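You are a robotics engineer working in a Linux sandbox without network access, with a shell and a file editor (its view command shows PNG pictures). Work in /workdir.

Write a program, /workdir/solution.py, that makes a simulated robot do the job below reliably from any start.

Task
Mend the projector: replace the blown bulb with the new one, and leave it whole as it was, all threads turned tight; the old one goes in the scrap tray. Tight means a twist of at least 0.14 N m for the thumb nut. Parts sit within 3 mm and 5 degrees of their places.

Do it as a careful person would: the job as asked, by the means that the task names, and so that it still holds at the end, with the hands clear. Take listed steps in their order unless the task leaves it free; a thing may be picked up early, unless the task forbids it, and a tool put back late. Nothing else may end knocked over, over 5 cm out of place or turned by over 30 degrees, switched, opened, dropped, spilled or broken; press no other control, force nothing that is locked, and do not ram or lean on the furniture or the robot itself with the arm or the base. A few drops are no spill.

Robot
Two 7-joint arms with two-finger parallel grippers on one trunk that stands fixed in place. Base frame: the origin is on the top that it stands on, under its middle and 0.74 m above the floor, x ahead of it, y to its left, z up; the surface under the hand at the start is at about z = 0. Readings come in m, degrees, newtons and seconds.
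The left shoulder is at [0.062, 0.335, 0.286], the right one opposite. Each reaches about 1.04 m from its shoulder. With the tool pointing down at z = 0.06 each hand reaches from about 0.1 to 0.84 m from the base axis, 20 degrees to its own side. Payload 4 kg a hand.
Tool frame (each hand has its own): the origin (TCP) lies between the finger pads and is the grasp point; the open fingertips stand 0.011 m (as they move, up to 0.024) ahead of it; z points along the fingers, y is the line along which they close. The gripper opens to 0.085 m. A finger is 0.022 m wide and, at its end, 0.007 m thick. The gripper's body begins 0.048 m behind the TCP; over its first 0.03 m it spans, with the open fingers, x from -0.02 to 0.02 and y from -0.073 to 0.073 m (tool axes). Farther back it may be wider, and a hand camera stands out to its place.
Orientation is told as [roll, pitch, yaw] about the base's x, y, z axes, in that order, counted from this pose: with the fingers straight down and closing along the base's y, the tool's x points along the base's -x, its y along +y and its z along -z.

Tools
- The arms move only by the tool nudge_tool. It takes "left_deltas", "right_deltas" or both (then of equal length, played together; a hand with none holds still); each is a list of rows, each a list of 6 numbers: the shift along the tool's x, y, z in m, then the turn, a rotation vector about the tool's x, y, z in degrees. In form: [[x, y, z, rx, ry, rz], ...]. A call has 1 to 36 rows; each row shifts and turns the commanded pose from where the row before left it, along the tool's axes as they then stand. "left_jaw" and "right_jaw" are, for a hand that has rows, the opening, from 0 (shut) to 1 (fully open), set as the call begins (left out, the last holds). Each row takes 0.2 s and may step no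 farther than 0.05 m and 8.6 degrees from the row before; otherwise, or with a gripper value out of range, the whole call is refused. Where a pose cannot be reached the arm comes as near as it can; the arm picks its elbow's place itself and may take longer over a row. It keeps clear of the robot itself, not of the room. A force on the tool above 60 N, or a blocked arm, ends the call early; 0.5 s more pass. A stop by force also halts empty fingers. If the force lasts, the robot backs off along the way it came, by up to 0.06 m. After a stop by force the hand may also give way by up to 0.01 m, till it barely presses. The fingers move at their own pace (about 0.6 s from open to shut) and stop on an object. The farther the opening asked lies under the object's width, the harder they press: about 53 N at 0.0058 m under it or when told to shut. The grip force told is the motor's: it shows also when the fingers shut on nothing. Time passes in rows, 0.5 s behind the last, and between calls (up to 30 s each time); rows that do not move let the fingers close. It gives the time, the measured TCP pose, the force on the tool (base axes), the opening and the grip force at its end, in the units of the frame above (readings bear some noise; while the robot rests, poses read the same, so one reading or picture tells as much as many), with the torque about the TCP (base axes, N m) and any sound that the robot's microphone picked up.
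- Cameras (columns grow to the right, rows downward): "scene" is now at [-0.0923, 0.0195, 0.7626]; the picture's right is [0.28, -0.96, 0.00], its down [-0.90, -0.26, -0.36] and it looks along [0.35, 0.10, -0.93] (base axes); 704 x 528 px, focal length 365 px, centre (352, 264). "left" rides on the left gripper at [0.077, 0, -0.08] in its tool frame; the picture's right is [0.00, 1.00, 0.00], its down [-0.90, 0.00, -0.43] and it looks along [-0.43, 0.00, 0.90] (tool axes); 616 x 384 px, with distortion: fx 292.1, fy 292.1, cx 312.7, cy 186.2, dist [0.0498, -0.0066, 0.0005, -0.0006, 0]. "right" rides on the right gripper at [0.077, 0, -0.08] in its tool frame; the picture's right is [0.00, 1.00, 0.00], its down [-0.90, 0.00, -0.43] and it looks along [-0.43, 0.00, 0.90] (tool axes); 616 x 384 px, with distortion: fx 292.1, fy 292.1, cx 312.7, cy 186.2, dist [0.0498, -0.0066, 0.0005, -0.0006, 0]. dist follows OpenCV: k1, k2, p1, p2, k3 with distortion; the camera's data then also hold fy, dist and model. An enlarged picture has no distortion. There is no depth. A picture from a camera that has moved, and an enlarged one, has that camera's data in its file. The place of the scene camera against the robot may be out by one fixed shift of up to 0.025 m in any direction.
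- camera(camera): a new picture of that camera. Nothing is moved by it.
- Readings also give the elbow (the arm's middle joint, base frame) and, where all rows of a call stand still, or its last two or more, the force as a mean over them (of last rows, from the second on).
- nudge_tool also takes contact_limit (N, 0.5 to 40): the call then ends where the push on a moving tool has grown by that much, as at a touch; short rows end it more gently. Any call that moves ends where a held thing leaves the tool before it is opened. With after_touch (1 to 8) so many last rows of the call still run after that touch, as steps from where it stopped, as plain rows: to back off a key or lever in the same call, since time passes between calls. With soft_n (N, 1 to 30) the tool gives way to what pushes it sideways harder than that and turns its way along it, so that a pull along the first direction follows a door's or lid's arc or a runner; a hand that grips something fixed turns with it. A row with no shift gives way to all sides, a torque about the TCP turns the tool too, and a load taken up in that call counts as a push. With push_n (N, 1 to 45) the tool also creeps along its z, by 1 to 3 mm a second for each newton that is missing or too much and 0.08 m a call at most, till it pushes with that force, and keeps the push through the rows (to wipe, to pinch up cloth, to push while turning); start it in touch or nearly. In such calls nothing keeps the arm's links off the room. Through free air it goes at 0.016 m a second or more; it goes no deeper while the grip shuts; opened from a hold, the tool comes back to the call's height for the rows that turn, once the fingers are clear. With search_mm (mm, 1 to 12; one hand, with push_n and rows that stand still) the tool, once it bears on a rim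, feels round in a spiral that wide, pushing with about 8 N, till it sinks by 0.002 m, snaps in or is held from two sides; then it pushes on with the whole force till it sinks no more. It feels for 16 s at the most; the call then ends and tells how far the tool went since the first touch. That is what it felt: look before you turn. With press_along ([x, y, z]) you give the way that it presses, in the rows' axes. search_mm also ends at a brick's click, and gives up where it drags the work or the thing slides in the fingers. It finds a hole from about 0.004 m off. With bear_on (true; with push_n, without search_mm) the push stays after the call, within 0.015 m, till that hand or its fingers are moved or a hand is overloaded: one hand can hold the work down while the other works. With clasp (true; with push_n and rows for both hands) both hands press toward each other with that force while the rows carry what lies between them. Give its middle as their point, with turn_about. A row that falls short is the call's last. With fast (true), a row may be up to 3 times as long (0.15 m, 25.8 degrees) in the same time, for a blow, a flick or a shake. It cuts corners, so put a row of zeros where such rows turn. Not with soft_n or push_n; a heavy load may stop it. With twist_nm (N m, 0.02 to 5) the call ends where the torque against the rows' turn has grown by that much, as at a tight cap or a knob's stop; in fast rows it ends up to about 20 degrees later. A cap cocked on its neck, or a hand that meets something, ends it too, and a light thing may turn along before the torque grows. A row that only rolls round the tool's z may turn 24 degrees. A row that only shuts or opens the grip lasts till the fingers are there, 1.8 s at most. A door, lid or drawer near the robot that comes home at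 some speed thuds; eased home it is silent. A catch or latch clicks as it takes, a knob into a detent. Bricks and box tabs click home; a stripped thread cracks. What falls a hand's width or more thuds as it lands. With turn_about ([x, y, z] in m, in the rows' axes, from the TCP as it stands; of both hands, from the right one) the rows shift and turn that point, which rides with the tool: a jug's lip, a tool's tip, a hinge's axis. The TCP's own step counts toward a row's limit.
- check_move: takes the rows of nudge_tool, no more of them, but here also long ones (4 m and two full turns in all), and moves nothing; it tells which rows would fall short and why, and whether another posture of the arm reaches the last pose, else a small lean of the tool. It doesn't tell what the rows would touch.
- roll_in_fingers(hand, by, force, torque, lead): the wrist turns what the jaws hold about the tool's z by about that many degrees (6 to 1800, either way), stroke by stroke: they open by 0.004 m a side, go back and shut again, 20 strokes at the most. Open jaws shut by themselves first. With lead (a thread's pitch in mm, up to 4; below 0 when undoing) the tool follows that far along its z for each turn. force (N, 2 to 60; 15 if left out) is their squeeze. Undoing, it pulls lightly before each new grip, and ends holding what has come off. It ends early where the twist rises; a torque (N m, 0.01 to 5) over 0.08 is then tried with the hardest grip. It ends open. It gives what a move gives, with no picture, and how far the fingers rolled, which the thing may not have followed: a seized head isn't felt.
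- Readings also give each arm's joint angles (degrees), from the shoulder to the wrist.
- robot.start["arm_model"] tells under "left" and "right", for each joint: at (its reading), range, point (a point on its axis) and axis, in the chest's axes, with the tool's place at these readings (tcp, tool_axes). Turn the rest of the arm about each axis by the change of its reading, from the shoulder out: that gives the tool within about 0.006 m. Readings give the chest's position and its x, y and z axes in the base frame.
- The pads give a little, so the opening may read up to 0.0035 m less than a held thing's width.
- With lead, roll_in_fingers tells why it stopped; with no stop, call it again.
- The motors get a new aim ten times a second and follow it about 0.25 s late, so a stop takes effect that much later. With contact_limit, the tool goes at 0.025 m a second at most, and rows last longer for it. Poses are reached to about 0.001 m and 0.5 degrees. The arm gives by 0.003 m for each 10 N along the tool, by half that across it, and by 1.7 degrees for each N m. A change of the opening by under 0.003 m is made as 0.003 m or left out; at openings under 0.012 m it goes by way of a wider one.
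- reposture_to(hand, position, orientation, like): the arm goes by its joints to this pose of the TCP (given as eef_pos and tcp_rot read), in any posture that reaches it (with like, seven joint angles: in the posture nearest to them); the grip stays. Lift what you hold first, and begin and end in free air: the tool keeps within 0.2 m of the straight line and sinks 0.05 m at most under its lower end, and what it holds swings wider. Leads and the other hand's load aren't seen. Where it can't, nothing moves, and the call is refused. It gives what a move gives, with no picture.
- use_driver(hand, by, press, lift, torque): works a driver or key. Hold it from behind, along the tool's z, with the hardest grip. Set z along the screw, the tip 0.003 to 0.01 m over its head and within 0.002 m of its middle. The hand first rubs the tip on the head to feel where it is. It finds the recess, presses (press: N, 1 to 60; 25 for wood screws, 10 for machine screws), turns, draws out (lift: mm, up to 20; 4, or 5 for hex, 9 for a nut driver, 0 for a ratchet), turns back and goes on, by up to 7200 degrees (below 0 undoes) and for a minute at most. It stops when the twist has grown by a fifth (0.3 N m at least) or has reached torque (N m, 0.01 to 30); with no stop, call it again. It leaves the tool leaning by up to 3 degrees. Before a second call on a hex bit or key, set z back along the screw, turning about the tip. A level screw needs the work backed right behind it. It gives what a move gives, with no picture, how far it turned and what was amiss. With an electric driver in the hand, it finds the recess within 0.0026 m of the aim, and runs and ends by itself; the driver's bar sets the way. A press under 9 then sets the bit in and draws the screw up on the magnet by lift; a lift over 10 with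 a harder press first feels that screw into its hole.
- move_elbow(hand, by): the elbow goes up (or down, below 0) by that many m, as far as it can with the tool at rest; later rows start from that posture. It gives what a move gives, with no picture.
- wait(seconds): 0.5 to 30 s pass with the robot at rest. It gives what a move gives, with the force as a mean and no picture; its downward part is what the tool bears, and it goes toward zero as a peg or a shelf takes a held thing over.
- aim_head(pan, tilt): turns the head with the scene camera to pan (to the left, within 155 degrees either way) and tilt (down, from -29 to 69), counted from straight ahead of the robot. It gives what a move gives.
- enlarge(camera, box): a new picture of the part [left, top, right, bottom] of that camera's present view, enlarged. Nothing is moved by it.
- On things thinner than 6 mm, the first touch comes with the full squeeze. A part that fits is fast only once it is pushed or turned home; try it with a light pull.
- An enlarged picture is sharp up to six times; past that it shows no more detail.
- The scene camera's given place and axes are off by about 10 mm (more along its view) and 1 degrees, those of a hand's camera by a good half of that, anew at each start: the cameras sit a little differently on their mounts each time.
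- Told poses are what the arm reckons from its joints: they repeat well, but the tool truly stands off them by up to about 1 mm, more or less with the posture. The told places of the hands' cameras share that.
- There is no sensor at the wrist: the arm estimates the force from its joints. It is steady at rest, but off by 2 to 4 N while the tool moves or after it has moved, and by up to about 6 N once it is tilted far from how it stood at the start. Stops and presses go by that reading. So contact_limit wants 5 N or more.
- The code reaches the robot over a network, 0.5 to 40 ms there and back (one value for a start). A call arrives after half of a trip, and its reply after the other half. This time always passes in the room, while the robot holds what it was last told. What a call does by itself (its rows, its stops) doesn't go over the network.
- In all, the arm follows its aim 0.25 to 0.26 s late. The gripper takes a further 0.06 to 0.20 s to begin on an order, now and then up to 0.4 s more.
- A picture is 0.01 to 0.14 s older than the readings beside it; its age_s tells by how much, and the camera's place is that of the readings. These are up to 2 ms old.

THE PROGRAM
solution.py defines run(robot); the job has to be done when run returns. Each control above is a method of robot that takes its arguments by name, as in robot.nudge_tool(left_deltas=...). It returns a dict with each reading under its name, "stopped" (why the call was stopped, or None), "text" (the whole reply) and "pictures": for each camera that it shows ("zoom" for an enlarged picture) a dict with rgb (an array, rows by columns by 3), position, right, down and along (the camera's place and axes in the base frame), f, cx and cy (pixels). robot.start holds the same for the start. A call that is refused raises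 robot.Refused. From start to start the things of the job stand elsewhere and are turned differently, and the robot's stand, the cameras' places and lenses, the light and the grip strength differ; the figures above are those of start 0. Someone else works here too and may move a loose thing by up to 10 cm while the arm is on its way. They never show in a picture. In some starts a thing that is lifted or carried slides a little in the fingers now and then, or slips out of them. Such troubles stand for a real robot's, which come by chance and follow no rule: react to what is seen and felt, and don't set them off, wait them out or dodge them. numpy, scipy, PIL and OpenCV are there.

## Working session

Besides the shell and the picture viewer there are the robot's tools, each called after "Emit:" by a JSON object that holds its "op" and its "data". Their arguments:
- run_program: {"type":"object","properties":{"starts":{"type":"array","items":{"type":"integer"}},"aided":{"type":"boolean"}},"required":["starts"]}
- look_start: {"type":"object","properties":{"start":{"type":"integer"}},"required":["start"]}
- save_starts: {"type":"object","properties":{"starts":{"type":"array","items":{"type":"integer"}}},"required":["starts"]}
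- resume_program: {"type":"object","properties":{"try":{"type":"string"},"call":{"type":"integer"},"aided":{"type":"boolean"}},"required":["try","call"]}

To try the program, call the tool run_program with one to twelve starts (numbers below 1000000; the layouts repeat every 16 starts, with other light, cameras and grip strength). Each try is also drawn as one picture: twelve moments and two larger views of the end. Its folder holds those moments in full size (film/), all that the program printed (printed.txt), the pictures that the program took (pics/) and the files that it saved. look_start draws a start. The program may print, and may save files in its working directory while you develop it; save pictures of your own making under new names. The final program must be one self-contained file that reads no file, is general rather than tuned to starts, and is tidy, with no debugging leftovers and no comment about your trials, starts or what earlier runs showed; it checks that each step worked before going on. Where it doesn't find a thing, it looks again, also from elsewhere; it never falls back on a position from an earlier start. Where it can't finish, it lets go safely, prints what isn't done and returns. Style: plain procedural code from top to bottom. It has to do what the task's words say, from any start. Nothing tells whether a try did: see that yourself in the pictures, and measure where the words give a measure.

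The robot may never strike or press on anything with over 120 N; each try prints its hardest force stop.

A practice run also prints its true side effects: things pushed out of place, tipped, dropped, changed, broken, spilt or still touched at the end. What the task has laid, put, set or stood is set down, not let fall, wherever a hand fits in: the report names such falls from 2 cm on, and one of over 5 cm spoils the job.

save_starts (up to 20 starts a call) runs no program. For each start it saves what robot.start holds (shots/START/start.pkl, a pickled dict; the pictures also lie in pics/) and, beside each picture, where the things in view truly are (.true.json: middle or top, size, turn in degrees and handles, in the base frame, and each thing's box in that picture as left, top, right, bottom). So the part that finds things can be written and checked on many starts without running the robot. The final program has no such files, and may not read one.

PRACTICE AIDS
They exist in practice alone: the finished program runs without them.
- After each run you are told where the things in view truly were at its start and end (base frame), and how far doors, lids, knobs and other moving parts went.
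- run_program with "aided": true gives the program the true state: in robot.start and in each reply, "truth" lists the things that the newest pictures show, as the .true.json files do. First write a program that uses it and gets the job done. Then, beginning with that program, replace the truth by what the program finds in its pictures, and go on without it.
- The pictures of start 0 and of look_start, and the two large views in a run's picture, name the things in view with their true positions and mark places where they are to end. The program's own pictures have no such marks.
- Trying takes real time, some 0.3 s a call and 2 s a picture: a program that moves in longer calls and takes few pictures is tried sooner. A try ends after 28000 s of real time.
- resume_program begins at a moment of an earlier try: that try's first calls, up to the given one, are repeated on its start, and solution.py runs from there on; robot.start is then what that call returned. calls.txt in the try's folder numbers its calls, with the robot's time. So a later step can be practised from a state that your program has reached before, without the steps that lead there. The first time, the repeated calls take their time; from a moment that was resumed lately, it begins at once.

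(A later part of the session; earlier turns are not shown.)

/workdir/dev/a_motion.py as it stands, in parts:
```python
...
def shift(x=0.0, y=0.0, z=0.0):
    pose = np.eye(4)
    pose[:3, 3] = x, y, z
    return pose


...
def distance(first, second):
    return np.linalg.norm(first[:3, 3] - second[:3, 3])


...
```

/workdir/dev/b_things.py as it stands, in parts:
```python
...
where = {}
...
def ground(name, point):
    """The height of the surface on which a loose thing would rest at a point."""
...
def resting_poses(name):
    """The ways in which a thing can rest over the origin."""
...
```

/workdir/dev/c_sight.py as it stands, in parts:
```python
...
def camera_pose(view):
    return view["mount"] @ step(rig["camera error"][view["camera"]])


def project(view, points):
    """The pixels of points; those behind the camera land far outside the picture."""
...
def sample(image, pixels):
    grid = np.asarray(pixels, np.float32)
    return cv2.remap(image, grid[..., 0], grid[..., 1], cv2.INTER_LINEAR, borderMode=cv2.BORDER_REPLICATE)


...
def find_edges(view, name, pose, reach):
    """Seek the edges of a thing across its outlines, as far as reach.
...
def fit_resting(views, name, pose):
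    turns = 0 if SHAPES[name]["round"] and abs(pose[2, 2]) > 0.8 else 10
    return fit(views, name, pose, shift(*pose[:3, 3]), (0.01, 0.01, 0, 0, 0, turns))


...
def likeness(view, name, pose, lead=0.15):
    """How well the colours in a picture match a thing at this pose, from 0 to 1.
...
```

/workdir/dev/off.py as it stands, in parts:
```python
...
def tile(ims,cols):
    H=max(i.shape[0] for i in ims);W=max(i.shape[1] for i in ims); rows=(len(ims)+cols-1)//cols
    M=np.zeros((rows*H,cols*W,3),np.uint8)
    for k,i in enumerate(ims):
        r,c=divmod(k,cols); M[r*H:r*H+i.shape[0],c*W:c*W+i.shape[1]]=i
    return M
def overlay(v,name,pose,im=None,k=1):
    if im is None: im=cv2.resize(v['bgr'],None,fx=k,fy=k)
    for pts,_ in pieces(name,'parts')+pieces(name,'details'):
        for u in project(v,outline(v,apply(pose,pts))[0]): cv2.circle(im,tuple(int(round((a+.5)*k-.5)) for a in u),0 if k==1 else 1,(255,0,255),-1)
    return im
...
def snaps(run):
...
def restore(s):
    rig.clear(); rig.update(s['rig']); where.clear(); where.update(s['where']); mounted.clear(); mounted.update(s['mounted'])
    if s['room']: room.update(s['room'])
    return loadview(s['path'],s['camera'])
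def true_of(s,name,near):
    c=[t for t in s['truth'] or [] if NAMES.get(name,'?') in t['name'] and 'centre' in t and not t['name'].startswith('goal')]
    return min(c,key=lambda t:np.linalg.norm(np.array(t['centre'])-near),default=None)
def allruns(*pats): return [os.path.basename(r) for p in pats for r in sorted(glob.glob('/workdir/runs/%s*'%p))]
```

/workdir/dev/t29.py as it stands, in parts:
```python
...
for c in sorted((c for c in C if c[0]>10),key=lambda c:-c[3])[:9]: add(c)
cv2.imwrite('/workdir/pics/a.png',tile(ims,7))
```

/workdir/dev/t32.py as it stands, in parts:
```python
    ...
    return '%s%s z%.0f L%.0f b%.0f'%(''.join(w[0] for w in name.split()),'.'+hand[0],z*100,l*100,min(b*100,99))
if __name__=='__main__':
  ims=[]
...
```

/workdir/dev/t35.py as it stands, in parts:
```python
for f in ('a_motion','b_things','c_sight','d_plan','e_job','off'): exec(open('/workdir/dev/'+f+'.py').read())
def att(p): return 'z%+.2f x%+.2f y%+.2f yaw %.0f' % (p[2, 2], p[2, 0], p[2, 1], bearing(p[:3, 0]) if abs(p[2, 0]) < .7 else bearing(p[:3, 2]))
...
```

Emit:
{"op": "run_program", "data": {"starts": [80,81,83,85,87,88,90,86], "aided": true}}

```text
start 80: the program ran to its end; ended at 1129 s after 462 calls; force stops 0; side effects: none; picture: runs/021_start80/film.png
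truly, at the start (base frame, m): lamp hood middle [0.15, -0.035, 0.113], turned -90.0 degrees; new bulb middle [0.045, -0.24, 0.013], turned 155.0 degrees; thumb nut middle [0.13, 0.01, 0.155], turned -90.0 degrees; thumb nut middle [0.17, -0.08, 0.155], turned -90.0 degrees; proj scrap top [0.249, 0.281, 0.004], turned -81.0 degrees; leaflet middle [0.405, -0.067, 0.133], turned -97.0 degrees; slide projector middle [0.15, 0.014, 0.08], turned -90.0 degrees; scrap tray middle [0.249, 0.281, 0.014], turned -81.0 degrees; bulb holder middle [0.14, -0.245, 0.009], turned -90.0 degrees
truly, at the end (base frame, m): lamp hood middle [0.426, 0.228, 0.027], turned 39.0 degrees; new bulb middle [0.42, -0.409, 0.03], turned -109.0 degrees; thumb nut middle [0.39, 0.284, 0.008], turned -46.0 degrees; thumb nut middle [0.329, -0.38, 0.008], turned -22.0 degrees; blown bulb middle [0.15, -0.043, 0.108], turned -90.0 degrees; proj scrap top [0.249, 0.281, 0.004], turned -81.0 degrees
Trouble: no hand has room to move the hood
Trouble: no hand has room to move the hood
Trouble: no hand has room to move the hood
Trouble: no hand has room to move the hood
Trouble: no hand has room to move the hood
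Trouble: the fingers closed to 48.4 mm on the hood
Trouble: the fingers closed to 48.4 mm on the hood
Trouble: the fingers closed to 48.4 mm on the hood
Trouble: the fingers closed to 48.4 mm on the hood
Trouble: the fingers closed to 48.4 mm on the hood
Trouble: the fingers closed to 48.4 mm on the hood
Trouble: the fingers closed to 48.4 mm on the hood
Not done: stand; drop; stand; stand; lay the old bulb in the tray; push the new bulb in; put the hood on; drop; stand; stand; drop; stand; stand; drop; stand; stand; screw the front nut tight; screw the rear nut tight; see that the old bulb is still in the tray

start 81: the program ran to its end; ended at 2892 s after 1304 calls; force stops 0; side effects: none; picture: runs/021_start81/film.png
truly, at the start (base frame, m): lamp hood middle [0.15, 0.135, 0.113], turned 90.0 degrees; new bulb middle [0.283, 0.121, 0.013], turned -54.0 degrees; thumb nut middle [0.17, 0.09, 0.155], turned 90.0 degrees; thumb nut middle [0.13, 0.18, 0.155], turned 90.0 degrees; proj scrap top [0.161, -0.178, 0.004], turned 95.0 degrees; slide projector middle [0.15, 0.086, 0.08], turned 90.0 degrees; scrap tray middle [0.161, -0.178, 0.014], turned 95.0 degrees
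truly, at the end (base frame, m): lamp hood middle [0.15, 0.135, 0.113], turned 89.0 degrees; thumb nut middle [0.17, 0.09, 0.155], turned 117.0 degrees; thumb nut middle [0.13, 0.18, 0.155], turned 145.0 degrees; blown bulb middle [0.176, -0.171, 0.017], turned -70.0 degrees; proj scrap top [0.161, -0.178, 0.004], turned 95.0 degrees
Trouble: the fingers closed to 15.6 mm on the front nut
Trouble: the left hand stopped: stopped in row 1 (left hand): the held thing left the tool; the commanded pose is now the measured one
Trouble: the left hand stopped: stopped in row 1 (left hand): the held thing left the tool; the commanded pose is now the measured one
The projector is mended.

start 83: the program ran to its end; ended at 1006 s after 408 calls; force stops 0; side effects: none; picture: runs/021_start83/film.png
truly, at the start (base frame, m): lamp hood middle [0.15, -0.035, 0.113], turned -90.0 degrees; new bulb middle [0.234, -0.215, 0.013], turned -104.0 degrees; thumb nut middle [0.13, 0.01, 0.155], turned -90.0 degrees; thumb nut middle [0.17, -0.08, 0.155], turned -90.0 degrees; proj scrap top [0.276, 0.303, 0.004], turned -79.0 degrees; leaflet middle [0.431, -0.133, 0.133], turned -103.0 degrees
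truly, at the end (base frame, m): 
Trouble: no hand has room to move the hood
Trouble: no hand has room to move the hood
Trouble: the fingers met something 41 mm above the hood
Trouble: the fingers met something 40 mm above the hood
Trouble: the fingers met something 34 mm above the hood
Trouble: the fingers met something 36 mm above the hood
Trouble: the fingers met something 31 mm above the hood
Trouble: the fingers met something 31 mm above the hood
Trouble: the fingers met something 31 mm above the hood
Trouble: the fingers met something 31 mm above the hood
Trouble: the fingers met something 31 mm above the hood
Trouble: the fingers met something 31 mm above the hood
Not done: stand; drop; stand; stand; lay the old bulb in the tray; push the new bulb in; put the hood on; drop; stand; stand; drop; stand; stand; drop; stand; stand; screw the front nut tight; screw the rear nut tight; see that the old bulb is still in the tray

start 85: the program ran to its end; ended at 986 s after 466 calls; force stops 0; side effects: none; picture: runs/021_start85/film.png
truly, at the start (base frame, m): lamp hood middle [0.15, 0.135, 0.113], turned 90.0 degrees; new bulb middle [0.229, 0.41, 0.013], turned 51.0 degrees; thumb nut middle [0.17, 0.09, 0.155], turned 90.0 degrees; thumb nut middle [0.13, 0.18, 0.155], turned 90.0 degrees; proj scrap top [0.214, -0.193, 0.004], turned 82.0 degrees; slide projector middle [0.15, 0.086, 0.08], turned 90.0 degrees; scrap tray middle [0.214, -0.193, 0.014], turned 82.0 degrees
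truly, at the end (base frame, m): lamp hood middle [-0.065, -0.26, 0.027], turned -4.0 degrees; new bulb middle [0.3, 0.31, 0.03], turned -65.0 degrees; thumb nut middle [0.3, 0.1, 0.008], turned 67.0 degrees; thumb nut middle [0.3, 0.189, 0.008], turned 47.0 degrees; blown bulb middle [0.15, 0.143, 0.108], turned 90.0 degrees; proj scrap top [0.214, -0.193, 0.004], turned 82.0 degrees
Trouble: no hand has room to move the hood
Trouble: no hand has room to move the hood
Trouble: no hand has room to move the hood
Trouble: no hand has room to move the hood
Trouble: no hand has room to move the hood
Trouble: no hand has room to move the hood
Trouble: no hand has room to move the hood
Trouble: no hand has room to move the hood
Trouble: no hand has room to move the hood
Trouble: no hand has room to move the hood
Trouble: no hand has room to move the hood
Trouble: no hand has room to move the hood
Not done: stand; lay the old bulb in the tray; push the new bulb in; put the hood on; drop; stand; stand; drop; stand; stand; drop; stand; stand; screw the front nut tight; screw the rear nut tight; see that the old bulb is still in the tray

start 87: the program ran to its end; ended at 2538 s after 1162 calls; force stops 0; side effects: none; picture: runs/021_start87/film.png
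truly, at the start (base frame, m): lamp hood middle [0.2, -0.015, 0.113], turned 90.0 degrees; new bulb middle [0.109, 0.146, 0.013], turned 90.0 degrees; thumb nut middle [0.22, -0.06, 0.155], turned 90.0 degrees; thumb nut middle [0.18, 0.03, 0.155], turned 90.0 degrees; proj scrap top [0.272, -0.321, 0.004], turned 96.0 degrees; slide projector middle [0.2, -0.064, 0.08], turned 90.0 degrees; bulb holder middle [0.21, 0.195, 0.009], turned 90.0 degrees; scrap tray middle [0.272, -0.321, 0.014], turned 96.0 degrees
truly, at the end (base frame, m): lamp hood middle [0.2, -0.014, 0.113], turned 90.0 degrees; thumb nut middle [0.18, 0.03, 0.155], turned 172.0 degrees; thumb nut middle [0.22, -0.06, 0.155], turned 102.0 degrees; blown bulb middle [0.285, -0.31, 0.017], turned -47.0 degrees; proj scrap top [0.272, -0.321, 0.004], turned 96.0 degrees
Trouble: what looked like the front nut is something else
Trouble: what looked like the front nut is something else
The projector is mended.

start 88: the program ran to its end; ended at 2587 s after 1222 calls; force stops 0; side effects: none; picture: runs/021_start88/film.png
truly, at the start (base frame, m): lamp hood middle [0.2, 0.185, 0.113], turned 90.0 degrees; new bulb middle [0.319, 0.08, 0.013], turned -147.0 degrees; thumb nut middle [0.22, 0.14, 0.155], turned 90.0 degrees; thumb nut middle [0.18, 0.23, 0.155], turned 90.0 degrees; proj scrap top [0.23, -0.156, 0.004], turned 116.0 degrees; slide projector middle [0.2, 0.136, 0.08], turned 90.0 degrees; scrap tray middle [0.23, -0.156, 0.014], turned 116.0 degrees; bulb holder middle [0.21, 0.395, 0.009], turned 90.0 degrees
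truly, at the end (base frame, m): lamp hood middle [0.198, 0.184, 0.113], turned 91.0 degrees; thumb nut middle [0.219, 0.14, 0.155], turned 173.0 degrees; thumb nut middle [0.177, 0.229, 0.155], turned -108.0 degrees; blown bulb middle [0.249, -0.16, 0.017], turned 89.0 degrees; proj scrap top [0.23, -0.156, 0.004], turned 116.0 degrees
Trouble: the left hand stopped: stopped in row 7 (left hand): the held thing left the tool; the commanded pose is now the measured one
Trouble: the left hand stopped: stopped in row 20 (left hand): the held thing left the tool; the commanded pose is now the measured one
Trouble: the left hand stopped: stopped (left hand): the held thing left the tool; the commanded pose is now the measured one
Trouble: the left hand stopped: stopped in row 11 (left hand): the held thing left the tool; the commanded pose is now the measured one
The projector is mended.

start 90: the program ran to its end; ended at 2674 s after 1316 calls; force stops 0; side effects: none; picture: runs/021_start90/film.png
truly, at the start (base frame, m): lamp hood middle [0.2, 0.135, 0.113], turned 90.0 degrees; new bulb middle [0.071, 0.206, 0.013], turned -44.0 degrees; thumb nut middle [0.22, 0.09, 0.155], turned 90.0 degrees; thumb nut middle [0.18, 0.18, 0.155], turned 90.0 degrees; proj scrap top [0.125, -0.179, 0.004], turned 117.0 degrees; slide projector middle [0.2, 0.086, 0.08], turned 90.0 degrees
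truly, at the end (base frame, m): lamp hood middle [0.2, 0.134, 0.113], turned 90.0 degrees; thumb nut middle [0.237, 0.053, 0.089], turned 129.0 degrees; thumb nut middle [0.359, 0.189, 0.008], turned 98.0 degrees; blown bulb middle [0.143, -0.178, 0.017], turned 112.0 degrees; proj scrap top [0.125, -0.179, 0.004], turned 117.0 degrees
Trouble: the fingers closed to 19.6 mm on the new bulb
Trouble: the new bulb isn't where it was
Trouble: no hand has room to move the front nut
Trouble: no hand has room to move the front nut
Trouble: what looked like the front nut is something else
Trouble: what looked like the front nut is something else
Trouble: what looked like the front nut is something else
Trouble: no hand has room to move the front nut
Trouble: no hand has room to move the front nut
Trouble: what looked like the front nut is something else
Trouble: what looked like the front nut is something else
Trouble: the front nut can't be found
Trouble: what looked like the front nut is something else
Trouble: no hand has room to move the front nut
Trouble: no hand has room to move the front nut
Trouble: what looked like the front nut is something else
Trouble: what looked like the front nut is something else
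Trouble: what looked like the front nut is something else
Trouble: no hand has room to move the front nut
Not done: stand; drop; stand; stand; drop; stand; stand; screw the front nut tight; screw the rear nut tight; see that the old bulb is still in the tray

start 86: the program ran to its end; ended at 997 s after 430 calls; force stops 0; side effects: none; picture: runs/021_start86/film.png
truly, at the start (base frame, m): lamp hood middle [0.15, -0.035, 0.113], turned -90.0 degrees; new bulb middle [0.273, -0.112, 0.013], turned 177.0 degrees; thumb nut middle [0.13, 0.01, 0.155], turned -90.0 degrees; thumb nut middle [0.17, -0.08, 0.155], turned -90.0 degrees; proj scrap top [0.307, 0.287, 0.004], turned -82.0 degrees; leaflet middle [0.475, -0.151, 0.133], turned -79.0 degrees; scrap tray middle [0.307, 0.287, 0.014], turned -82.0 degrees
truly, at the end (base frame, m): lamp hood middle [0.557, 0.042, 0.029], turned 6.0 degrees; new bulb middle [0.331, -0.474, 0.03], turned 88.0 degrees; thumb nut middle [0.269, -0.229, 0.008], turned -15.0 degrees; thumb nut middle [0.329, 0.13, 0.008], turned 29.0 degrees; blown bulb middle [0.15, -0.043, 0.108], turned -90.0 degrees; proj scrap top [0.307, 0.287, 0.004], turned -82.0 degrees
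Trouble: the left hand stopped: stopped (left hand): the held thing left the tool; the commanded pose is now the measured one
Trouble: no hand has room to move the hood
Trouble: no hand has room to move the hood
Trouble: no hand has room to move the hood
Trouble: no hand has room to move the hood
Trouble: no hand has room to move the hood
Trouble: no hand has room to move the hood
Trouble: no hand has room to move the hood
Trouble: no hand has room to move the hood
Trouble: no hand has room to move the hood
Trouble: no hand has room to move the hood
Trouble: no hand has room to move the hood
Trouble: no hand has room to move the hood
Not done: stand; drop; stand; stand; lay the old bulb in the tray; push the new bulb in; put the hood on; drop; stand; stand; drop; stand; stand; drop; stand; stand; screw the front nut tight; screw the rear nut tight; see that the old bulb is still in the tray
```

```bash
cd /workdir; for n in 80 83 85 86 81 87 88 90; do echo "== $n"; grep -E "^DROP|HELD|EXAMINED|TRUE examined|TROUBLE" runs/021_start$n/log.txt | sed -E 's/  +/ /g; s/; the commanded.*//; s/TRUE examined [a-z ]*true-mine mm/   true/; s/ mine yaw.*//' | awk '/EXAMINED/{printf "%s", $0; next} /^DROP/{printf "%s", $0; next} {print}' | uniq | head -${N:-9} | cut -c1-140; done
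```

```text
== 80
DROP hood [0.434 0.389 0.161] HELD z+0.81 x+0.58 y-0.08 yaw -51
 EXAMINED hood z-0.01 x+0.01 y+1.00 yaw -141    true [ 1.3 1. -2.1] yaw 39.0 tilt 90
!!! TROUBLE no hand has room to move the hood
 EXAMINED hood z-0.01 x+0.01 y+1.00 yaw -141    true [ 1.3 1. -1.9] yaw 39.0 tilt 90
!!! TROUBLE no hand has room to move the hood
 EXAMINED hood z+0.97 x+0.01 y-0.23 yaw -141    true [-3.6 -1.9 -0.5] yaw 39.0 tilt 90
!!! TROUBLE no hand has room to move the hood
 EXAMINED hood z-0.01 x+0.01 y+1.00 yaw -141    true [ 1.2 1.1 -2. ] yaw 39.0 tilt 90
!!! TROUBLE no hand has room to move the hood
== 83
DROP hood [0.335 0.477 0.152] HELD z+0.62 x-0.43 y-0.66 yaw -161
 EXAMINED hood z+1.00 x+0.00 y-0.02 yaw -179!!! TROUBLE no hand has room to move the hood
 EXAMINED hood z+1.00 x-0.00 y-0.03 yaw -179!!! TROUBLE no hand has room to move the hood
 EXAMINED hood z-0.06 x+0.09 y+0.99 yaw 90!!! TROUBLE the fingers met something 41 mm above the hood
!!! TROUBLE the fingers met something 40 mm above the hood
!!! TROUBLE the fingers met something 34 mm above the hood
!!! TROUBLE the fingers met something 36 mm above the hood
!!! TROUBLE the fingers met something 31 mm above the hood
== 85
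DROP hood [ 0.022 -0.145 0.137] HELD z+0.45 x+0.89 y+0.04 yaw -10
 EXAMINED hood z-0.00 x+1.00 y+0.01 yaw -12    true [-0. -0.1 -1.5] yaw 151.0 tilt 90
 EXAMINED hood z+1.00 x+0.00 y-0.01 yaw -0    true [ 0.1 1.2 -1.3] yaw 180.0 tilt 0
DROP hood [ 0.03 -0.168 0.161] HELD z+0.86 x-0.25 y+0.44 yaw 129
 EXAMINED hood z-0.02 x-0.00 y+1.00 yaw 177    true [0.8 3.7 0.9] yaw -4.0 tilt 90
!!! TROUBLE no hand has room to move the hood
 EXAMINED hood z-0.02 x-0.00 y+1.00 yaw 177    true [1. 3.6 0.9] yaw -4.0 tilt 90
!!! TROUBLE no hand has room to move the hood
 EXAMINED hood z-0.02 x-0.00 y+1.00 yaw 177    true [0.9 3.6 1. ] yaw -4.0 tilt 90
== 86
!!! TROUBLE the left hand stopped: stopped (left hand): the held thing left the tool
 EXAMINED front nut z+1.00 x+0.00 y+0.00 yaw 0    true [0.8 0.3 0.5] yaw -15.0 tilt 0
DROP hood [0.495 0.154 0.145] HELD z+0.93 x+0.28 y+0.23 yaw -138
 EXAMINED hood z-0.01 x-0.05 y-1.00 yaw 5    true [-0.4 2.1 0.3] yaw 6.0 tilt 90
!!! TROUBLE no hand has room to move the hood
 EXAMINED hood z-0.03 x+0.05 y+1.00 yaw -175    true [-0.5 2. 0.5] yaw 6.0 tilt 90
!!! TROUBLE no hand has room to move the hood
 EXAMINED hood z-1.00 x-0.02 y+0.00 yaw 6    true [-1.1 -4.5 -5.9] yaw 6.0 tilt 90
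!!! TROUBLE no hand has room to move the hood
== 81
DROP hood [0.243 0.284 0.174] HELD z+0.64 x+0.15 y-0.75 yaw 155
 EXAMINED hood z+1.00 x+0.01 y-0.02 yaw -94    true [-0. 0.8 -1.3] yaw 87.0 tilt 180
DROP hood [0.162 0.485 0.155] HELD z+0.71 x+0.45 y-0.53 yaw -158
 EXAMINED hood z-0.00 x+0.01 y+1.00 yaw -173    true [ 0.1 0.9 -1.8] yaw 7.0 tilt 90
 EXAMINED hood z-0.00 x-1.00 y-0.01 yaw -120    true [-0.7 0. -1.9] yaw -120.0 tilt 90
 EXAMINED hood z+1.00 x-0.00 y+0.01 yaw 80    true [ 0.4 0.1 -1.7] yaw -100.0 tilt 0
DROP front nut [0.195 0.092 0.198] HELD z+0.97 x-0.25 y-0.00 yaw 24
 EXAMINED front nut z+0.00 x-1.00 y+0.00 yaw 112    true [-0.3 2.1 -3.2] yaw 163.0 tilt 0
 EXAMINED front nut z+0.00 x-1.00 y+0.00 yaw 40    true [ 0.1 0. -0.2] yaw -46.0 tilt 90
== 87
DROP hood [0.117 0.15 0.167] HELD z+0.76 x-0.46 y+0.46 yaw 1
 EXAMINED hood z+0.03 x-0.00 y+1.00 yaw -174    true [-0.8 -1.1 -0.8] yaw -174.0 tilt 90
 EXAMINED hood z-0.01 x+1.00 y+0.01 yaw -40    true [ 1.8 -0.1 -1.4] yaw 140.0 tilt 90
 EXAMINED hood z+1.00 x+0.00 y-0.01 yaw -60    true [ 0.6 0.6 -1.9] yaw 120.0 tilt 0
DROP hood [0.318 0.369 0.182] HELD z+0.80 x-0.60 y-0.02 yaw -106
 EXAMINED hood z-0.00 x-0.00 y+1.00 yaw -133    true [ 1.1 0.4 -1.3] yaw 47.0 tilt 90
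 EXAMINED hood z-0.01 x-1.00 y-0.01 yaw -40    true [ 1.2 0.1 -1.5] yaw -40.0 tilt 90
 EXAMINED hood z+1.00 x-0.00 y+0.01 yaw 60    true [ 1.5 0.4 -1.8] yaw -120.0 tilt 0
DROP front nut [ 0.27 -0.057 0.132] HELD z+1.00 x+0.09 y+0.00 yaw 170
== 88
DROP hood [ 0.32 -0.314 0.179] HELD z+0.57 x+0.36 y-0.74 yaw 27
 EXAMINED hood z+0.01 x+0.01 y-1.00 yaw 98    true [ 1.8 0.3 -0.7] yaw -82.0 tilt 90
!!! TROUBLE the left hand stopped: stopped in row 7 (left hand): the held thing left the tool
 EXAMINED hood z+0.02 x+0.01 y-1.00 yaw 100    true [ 1.8 0.9 -1. ] yaw -80.0 tilt 90
!!! TROUBLE the left hand stopped: stopped in row 20 (left hand): the held thing left the tool
 EXAMINED hood z+0.02 x+0.01 y-1.00 yaw 95    true [ 1.8 0.5 -0.6] yaw -85.0 tilt 90
 EXAMINED hood z+0.00 x+1.00 y+0.01 yaw -120    true [-0.3 0.6 -1.1] yaw 60.0 tilt 90
 EXAMINED hood z+1.00 x+0.00 y+0.01 yaw 80    true [ 1.3 0.5 -1. ] yaw -100.0 tilt 0
DROP hood [ 0.331 -0.33 0.136] HELD z+0.78 x-0.50 y+0.37 yaw 142
== 90
!!! TROUBLE the fingers closed to 19.6 mm on the new bulb
!!! TROUBLE the new bulb isn't where it was
DROP hood [ 0.323 -0.132 0.125] HELD z+0.48 x+0.87 y+0.09 yaw 179
 EXAMINED hood z-0.00 x+1.00 y+0.00 yaw 162    true [-2.5 0.2 -1.1] yaw -17.0 tilt 90
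 EXAMINED hood z+1.00 x-0.00 y-0.00 yaw -40    true [-1. -0.5 -1. ] yaw 140.0 tilt 0
DROP hood [0.301 0.524 0.13 ] HELD z+0.92 x-0.34 y+0.21 yaw 126
 EXAMINED hood z-0.00 x-0.21 y-0.98 yaw 106    true [-0.3 0.8 0.1] yaw -75.0 tilt 90
 EXAMINED hood z-0.01 x+1.00 y+0.00 yaw -0    true [-2.1 -0.1 -0.3] yaw 0.0 tilt 90
 EXAMINED hood z+1.00 x-0.00 y-0.00 yaw 140    true [-1.4 -1.1 -1. ] yaw -40.0 tilt 0
```

```bash
cd /workdir && for n in 81 88 86; do echo == $n; grep -B3 "STOP.*left the tool" runs/021_start$n/log.txt | sed -E 's/ q\[[^]]*\]//; s/STOP stopped/STOP/; s/: the held.*//; s/  +/ /g; s/[a-z_>]*>([a-z_]+>[a-z_]+ )/\1/' | cut -c1-130; done; echo; for n in 81 87 88 90; do echo "== $n"; grep -E "^DROP|EXAMINED|TRUE examined|TROUBLE" runs/021_start$n/log.txt | sed -n '/DROP front/,$p' | sed -E 's/  +/ /g; s/; the commanded.*//; s/TRUE examined [a-z ]*true-mine mm/   true/; s/ mine yaw.*//; s/EXAMINED//; s/ x[+-]... *. y[+-]....//' | awk '/ z[+-]/{printf "%s", $0; next} {print}' | uniq | head -16 | cut -c1-110; done
```

```text
== 81
 TRUE sight front nut true-mine mm [-0.2 -0.2 -3.2] yaw 75.0 tilt 0 mine yaw 177 tilt 90
1656.1 reach>true_up l [316.8, -52.5, 87.6] [0.0, 44.8, -2.9] F[-1, -1, -2] M-0.07 w34.3 g0 
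1659.0 reach>feel_down l [317.1, -52.9, 28.1] [-0.1, 44.9, -2.8] F[1, -2, 1] M-0.03 w34.3 g0 
1660.3 grasp>set_jaws l [317.5, -53.1, 29.1] [-0.1, 44.9, -2.8] F[2, -2, 0] M-0.11 w14.5 g1 STOP in row 1 (left hand)
--
1681.3 reach>true_up l [312.0, -56.6, 87.1] [-0.1, 45.0, -11.6] F[0, -1, -1] M-0.04 w35.2 g0 
1684.2 reach>feel_down l [311.8, -56.4, 27.6] [-0.1, 45.1, -11.4] F[1, 1, 1] M0.12 w35.2 g0 
1685.3 grasp>set_jaws l [312.0, -56.5, 28.0] [-0.1, 45.1, -11.4] F[1, 1, 2] M0.07 w20.4 g24 
1685.9 pick_up>lift l [311.6, -56.6, 31.9] [-0.2, 45.0, -11.5] F[1, -1, -2] M-0.18 w13.9 g0 STOP in row 1 (left hand)
== 88
 617.0 reach>true_up l [369.3, -244.0, 115.4] [0.7, 29.8, 98.9] F[0, -1, 1] M0.01 w83.2 g0 
 619.9 reach>feel_down l [369.3, -243.9, 55.1] [0.7, 29.9, 98.9] F[0, 2, 1] M0.17 w83.2 g0 
 621.0 grasp>set_jaws l [369.2, -243.6, 55.2] [0.8, 29.9, 98.9] F[0, 2, 1] M0.04 w70.0 g30 
 622.7 pick_up>lift l [369.1, -243.5, 88.4] [0.7, 29.9, 99.0] F[0, 2, -1] M0.06 w64.0 g0 STOP in row 7 (left hand)
--
 694.2 reach>true_up l [366.4, -242.0, 115.5] [1.6, 30.1, 101.0] F[-1, 0, 0] M0.09 w83.2 g0 
 697.1 reach>feel_down l [365.9, -242.1, 55.5] [1.6, 30.1, 101.0] F[0, 0, 1] M0.45 w83.2 g0 
 698.2 grasp>set_jaws l [366.0, -242.1, 55.8] [1.6, 30.1, 100.9] F[0, 2, 0] M0.46 w70.0 g31 
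 702.4 pick_up>lift l [366.3, -242.2, 152.3] [1.5, 30.2, 101.0] F[-1, 1, 0] M0.14 w64.0 g0 STOP in row 20 (left hand)
--
1687.4 pick_up>lift l [297.8, 280.6, 89.6] [0.1, -25.2, -164.9] F[0, 0, -2] M0.11 w22.0 g35 
1694.6 bring>travel l [372.3, 267.2, 85.6] [3.6, -14.8, -158.5] F[0, 3, 0] M0.01 w22.0 g35 
1699.5 bring>travel l [367.3, 318.8, 100.6] [34.7, 0.6, 143.0] F[0, 1, -1] M0.04 w22.0 g34 
1704.6 bring>travel l [379.9, 379.1, 141.7] [8.1, 54.3, 86.3] F[0, 1, -2] M0.17 w15.9 g0 STOP (left hand)
--
1764.2 reach>true_up l [386.3, 448.5, 89.6] [0.0, -24.8, -164.9] F[-1, 0, -1] M-0.20 w35.2 g0 
1767.1 reach>feel_down l [386.0, 448.6, 28.9] [-0.1, -24.9, -164.9] F[1, 1, -1] M0.19 w35.2 g0 
1768.4 grasp>set_jaws l [386.1, 448.8, 29.7] [-0.1, -24.9, -164.9] F[1, 1, -1] M0.11 w22.0 g30 
1770.8 pick_up>lift l [386.7, 448.7, 79.2] [-0.1, -24.7, -164.9] F[-1, 2, -2] M0.23 w15.6 g0 STOP in row 11 (left hand)
== 86
 338.9 bring>travel l [126.5, -56.4, 268.5] [6.0, -10.8, -122.6] F[-3, 0, -1] M-0.07 w21.8 g45 
 342.7 bring>travel l [171.5, -130.0, 231.9] [8.0, 1.2, 178.3] F[-1, 0, 0] M-0.07 w21.8 g45 
 346.5 bring>travel l [219.8, -190.2, 169.3] [1.0, 3.8, 119.1] F[-2, 0, 0] M-0.11 w21.8 g45 
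 350.4 bring>travel l [268.9, -230.1, 86.7] [0.1, -0.2, 60.1] F[-1, 0, 0] M0.05 w0.0 g33 STOP (left hand)

== 81
DROP front nut [0.195 0.092 0.198]
  front nut z+0.00 yaw 112    true [-0.3 2.1 -3.2] yaw 163.0 tilt 0
  front nut z+0.00 yaw 40    true [ 0.1 0. -0.2] yaw -46.0 tilt 90
  front nut z+0.71 yaw 7    true [ 0. 0.4 -2.7] yaw 24.0 tilt 0
  front nut z+0.71 yaw 35    true [-0.4 -0.3 -0.7] yaw -113.0 tilt 45
  front nut z+0.00 yaw 21    true [ 1. 0.1 -3.2] yaw 82.0 tilt 0
!!! TROUBLE the fingers closed to 15.6 mm on the front nut
!!! TROUBLE the left hand stopped: stopped in row 1 (left hand): the held thing left the tool
  front nut z+0.00 yaw 60    true [ 0.8 0.9 -3.2] yaw 103.0 tilt 0
  front nut z+0.00 yaw -25    true [ 1.9 -0.3 -0.2] yaw -110.0 tilt 90
  front nut z+1.00 yaw 0    true [0.9 0.3 0.5] yaw 55.0 tilt 0
DROP front nut [0.247 0.095 0.135]
  front nut z+0.00 yaw 81    true [ 1.7 0.1 -0.2] yaw -7.0 tilt 90
  front nut z+1.00 yaw 0    true [ 1.2 -0.3 0.5] yaw 25.0 tilt 0
DROP rear nut [0.202 0.197 0.142]
  rear nut z+0.00 yaw -132    true [ 1.6 -0.3 -0.2] yaw -42.0 tilt 90
== 87
DROP front nut [ 0.27 -0.057 0.132]
  front nut z+0.00 yaw 174    true [ 0.7 0.3 -0.2] yaw 91.0 tilt 90
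  front nut z+1.00 yaw 0    true [-1.7 0.1 0.5] yaw -11.0 tilt 0
DROP front nut [ 0.296 -0.053 0.117]
!!! TROUBLE what looked like the front nut is something else
  front nut z+0.71 yaw 108    true [-1.3 0.3 -2.7] yaw 33.0 tilt 0
  front nut z+0.71 yaw -3    true [-1.8 -0.7 -0.7] yaw 104.0 tilt 45
  front nut z+1.00 yaw 0    true [0.4 0.5 0.5] yaw 14.0 tilt 0
!!! TROUBLE in drop the rear nut isn't where it was
  rear nut z+0.00 yaw 114    true [ 1.2 0.5 -0.2] yaw -154.0 tilt 90
  rear nut z+0.00 yaw 119    true [ 1.2 -0.1 -0.2] yaw -150.0 tilt 90
  rear nut z+1.00 yaw 0    true [-1.2 -0.5 0.5] yaw -125.0 tilt 0
== 88
DROP front nut [0.316 0.194 0.096]
  front nut z-1.00 yaw 180    true [0.9 0.6 0.7] yaw 82.0 tilt 180
  front nut z+0.00 yaw 81    true [-0.3 0.5 -0.2] yaw 171.0 tilt 90
  front nut z+1.00 yaw 0    true [-0.4 0.4 0.5] yaw 155.0 tilt 0
DROP front nut [0.267 0.268 0.165]
  front nut z-1.00 yaw 180    true [0.7 0. 0.7] yaw 76.0 tilt 180
!!! TROUBLE the left hand stopped: stopped (left hand): the held thing left the tool
  front nut z-1.00 yaw 180!!! TROUBLE the left hand stopped: stopped in row 11 (left hand): the held thing lef
  front nut z+0.00 yaw 101    true [-0.7 0.6 -0.2] yaw 10.0 tilt 90
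  front nut z+1.00 yaw 0    true [-0.4 0.3 0.5] yaw 143.0 tilt 0
DROP rear nut [0.21 0.195 0.193]
  rear nut z+1.00 yaw 0    true [-0. 0. 0.5] yaw -36.0 tilt 0
== 90
DROP front nut [0.236 0.084 0.22 ]
  front nut z+0.00 yaw -143    true [-2.2 1.3 -0.2] yaw 129.0 tilt 90
!!! TROUBLE no hand has room to move the front nut
  front nut z+0.00 yaw -141    true [-1.9 1.3 -0.2] yaw 129.0 tilt 90
!!! TROUBLE no hand has room to move the front nut
!!! TROUBLE what looked like the front nut is something else
  front nut z+0.71 yaw -100    true [-398.5 321.2 78.3] yaw 129.0 tilt 90
!!! TROUBLE no hand has room to move the front nut
  front nut z+1.00 yaw 0    true [-400.5 325.2 81.5] yaw 129.0 tilt 90
!!! TROUBLE no hand has room to move the front nut
!!! TROUBLE what looked like the front nut is something else
!!! TROUBLE the front nut can't be found
!!! TROUBLE what looked like the front nut is something else
  front nut z+0.00 yaw -138    true [ 1.1 1. -0.2] yaw 129.0 tilt 90
!!! TROUBLE no hand has room to move the front nut
  front nut z+0.00 yaw -138    true [ 1. 1.1 -0.2] yaw 129.0 tilt 90
```

```bash
cd /workdir && cat > dev/t36.py <<'E'
for f in ('a_motion','b_things','c_sight','d_plan','e_job','off'): exec(open('/workdir/dev/'+f+'.py').read())
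def groups(*pats):
    for run in allruns(*pats):
        S=snaps(run); cur=[]
        for s in S+[None]:
            if s and s['stack'].endswith('examine>look'): cur.append([s,None])
            elif s and s['stack'].endswith('examine>look_closer'): cur[-1][1]=s
            elif cur:
                z=[b for a,b in cur if b]; w=z[0]['where']
                v=restore(z[0]); c=np.array(v['size'])/2
                name=list(w)[-1]; t=next((t for a,b in cur for t in [true_of(a,name,w[name][:3,3])] if t),None)
                if t and np.linalg.norm(w[name][:3,3]-t['centre'])>0.03: t=None
                yield run,name,z,t; cur=[]
if __name__=='__main__':
    ims=[]; k=0
    for run,name,z,t in groups('021'):
        if (name=='hood')!=(sys.argv[1]=='hood') or not t: continue
        k+=1
        if not eval(sys.argv[2]): continue
        for s in (z+z)[:4]:
            v=restore(s); u=project(v,np.array(t['centre']))[0].astype(int); h=int((0.08 if name=='hood' else 0.024)*v['focal']/np.linalg.norm(camera_pose(v)[:3,3]-t['centre']))
            im=cv2.resize(cv2.copyMakeBorder(v['bgr'],600,600,600,600,0)[u[1]+600-h:u[1]+600+h,u[0]+600-h:u[0]+600+h],(170,170))
            cv2.putText(im,'%s %d t%d'%(run[9:],s['n'],t['tilt']),(3,14),0,.45,(0,255,0),1); ims.append(im)
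    print(k); cv2.imwrite('/workdir/pics/a.png',tile(ims[:48],8))
E
python dev/t36.py nut "t['tilt']!=90 and (run[9:] in ('81','88') and (t['tilt']>0 or k<9) or t['tilt']==45)"
```

```text
37
```

View /workdir/pics/a.png

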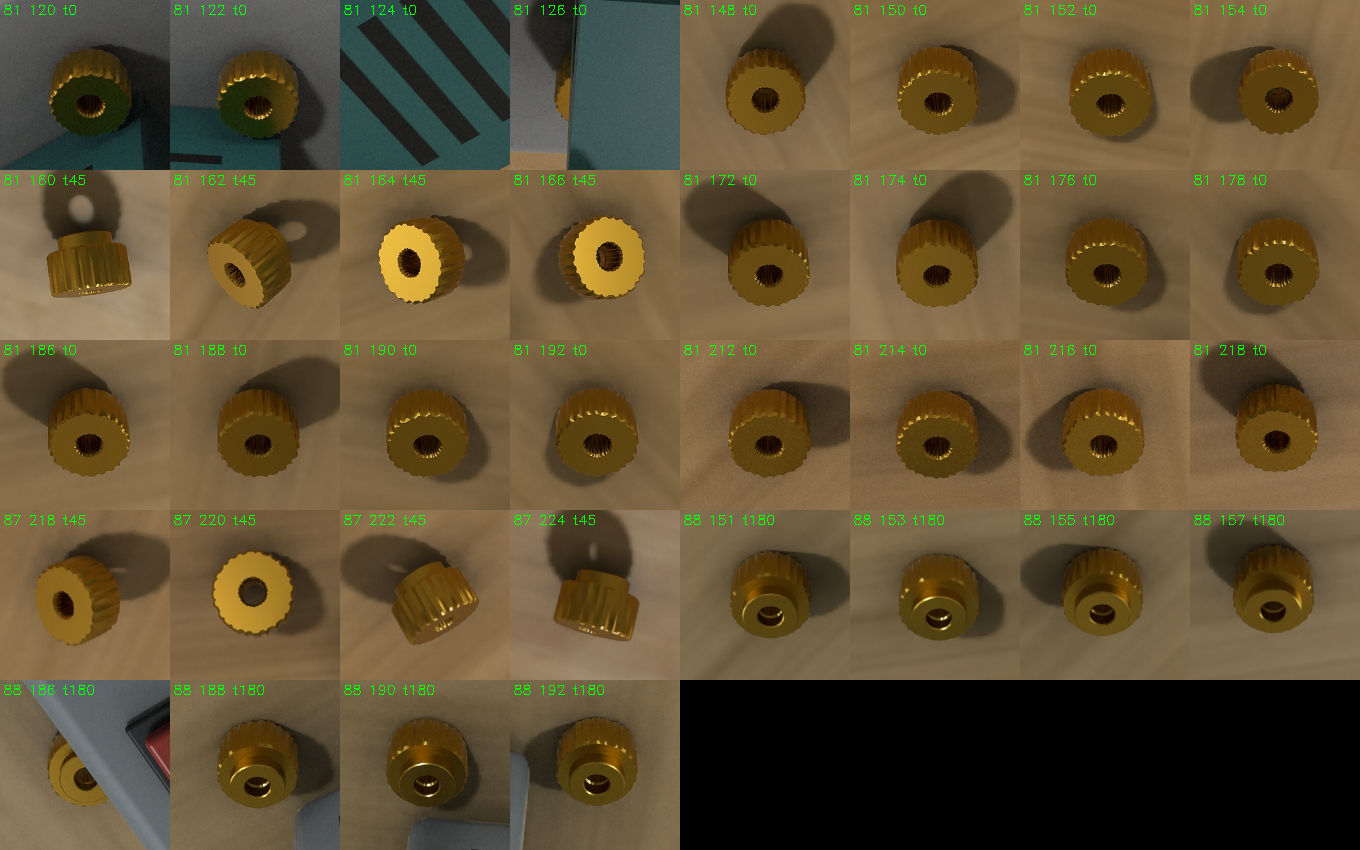

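```bash
cd /workdir && cat > dev/t37.py <<'E'
exec(open('/workdir/dev/t36.py').read().split("if __name__")[0])
ims=[]
for run,name,z,t in groups('021_start81','021_start87'):
    if name=='hood' or not t or z[0]['n'] not in (148,172,186,212,206,208,210): continue
    V=[restore(s) for s in z]; P=where[name][:3,3]; best={}
    for rest in resting_poses(name):
        p=fit_resting(V,name,shift(*P[:2],ground(name,P))@rest); L=np.mean([likeness(v,name,p) for v in V]); E=sum(len(find_edges(v,name,p,0.0007)) for v in V)
        k=round(np.degrees(np.arccos(p[2,2]))); best[k]=max(best.get(k,(0,)),(L*E,L,E,p),key=lambda x:x[0])
    print(run,z[0]['n'],t['tilt'],{k:'%.2f/%d'%b[1:3] for k,b in best.items()})
    for v in V:
        p=best[0][3]; u=project(v,p[:3,3])[0].astype(int); h=int(0.022*v['focal']/distance(camera_pose(v),p))
        for im in (overlay(v,name,p),cv2.cvtColor(np.clip(v['brass']*160,0,255).astype(np.uint8),8)):
            ims.append(cv2.resize(cv2.copyMakeBorder(im,600,600,600,600,0)[u[1]+600-h:u[1]+600+h,u[0]+600-h:u[0]+600+h],(170,170),interpolation=cv2.INTER_AREA))
cv2.imwrite('/workdir/pics/a.png',tile(ims[:32],8))
E
python dev/t37.py
```

```text
021_start81 148 0 {0: '0.84/355', 180: '0.66/197', 45: '0.86/360', 90: '0.83/330'}
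021_start81 172 0 {0: '0.84/346', 180: '0.66/182', 45: '0.83/317', 90: '0.86/357'}
021_start81 186 0 {0: '0.83/346', 180: '0.66/172', 45: '0.84/319', 90: '0.84/367'}
021_start81 212 0 {0: '0.86/454', 180: '0.67/201', 45: '0.84/360', 90: '0.84/350'}
```

View /workdir/pics/a.png

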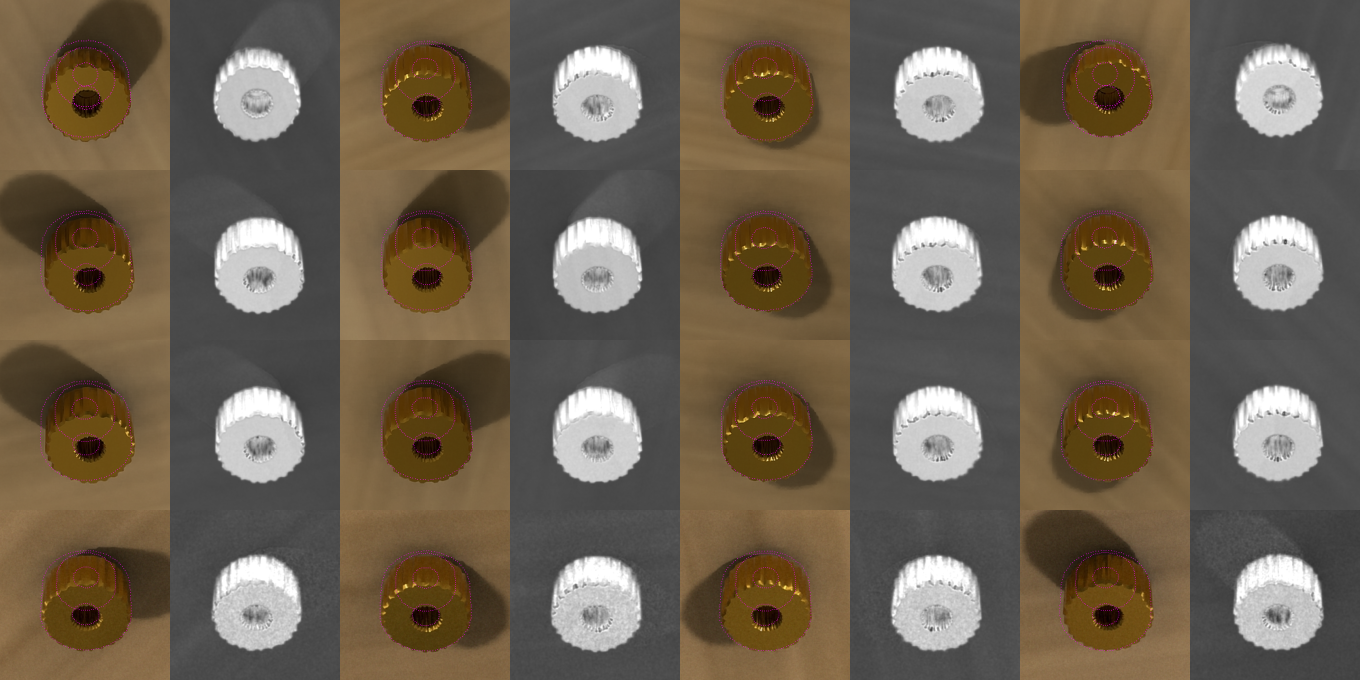

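```bash
cd /workdir && cat > dev/t38.py <<'E'
exec(open('/workdir/dev/t36.py').read().split("if __name__")[0])
ims=[]
for run,name,z,t in groups('021'):
    if name=='hood' or not t or t['tilt'] not in (90,45): continue
    V=[restore(s) for s in z]; P=np.array(t['centre'])
    c=[fit_resting(V,name,shift(*P[:2],ground(name,P))@r) for r in resting_poses(name) if abs(np.degrees(np.arccos(r[2,2]))-t['tilt'])<3]
    p=max(c,key=lambda p:np.mean([likeness(v,name,p) for v in V]))
    for v in V:
        e=camera_pose(v)[:3,3]-p[:3,3]; e/=np.linalg.norm(e); a=p[:3,2]
        if abs(e@a)<0.12:
            side=np.cross(a,e); side/=np.linalg.norm(side); u,w=np.meshgrid(np.arange(-150,150)*1e-4,np.arange(120,-120,-1)*1e-4)
            im=sample(v['bgr'],project(v,p[:3,3]+u.reshape(-1,1)*side+w.reshape(-1,1)*a).reshape(240,300,2))
            im=cv2.convertScaleAbs(im,alpha=1.4)
            for pts in ([(-112,73),(112,73),(112,-35),(76,-35),(76,-75),(-76,-75),(-76,-35),(-112,-35)],):
                cv2.polylines(im,[np.array([(150+x,120-y) for x,y in pts])],True,(255,0,255),1)
            cv2.putText(im,'%.2f'%(e@a),(3,14),0,.45,(0,255,0),1); ims.append(im)
    if len(ims)>=8: break
cv2.imwrite('/workdir/pics/a.png',tile(ims[:8],4))
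E
python dev/t38.py
```

```text
(no output)
```

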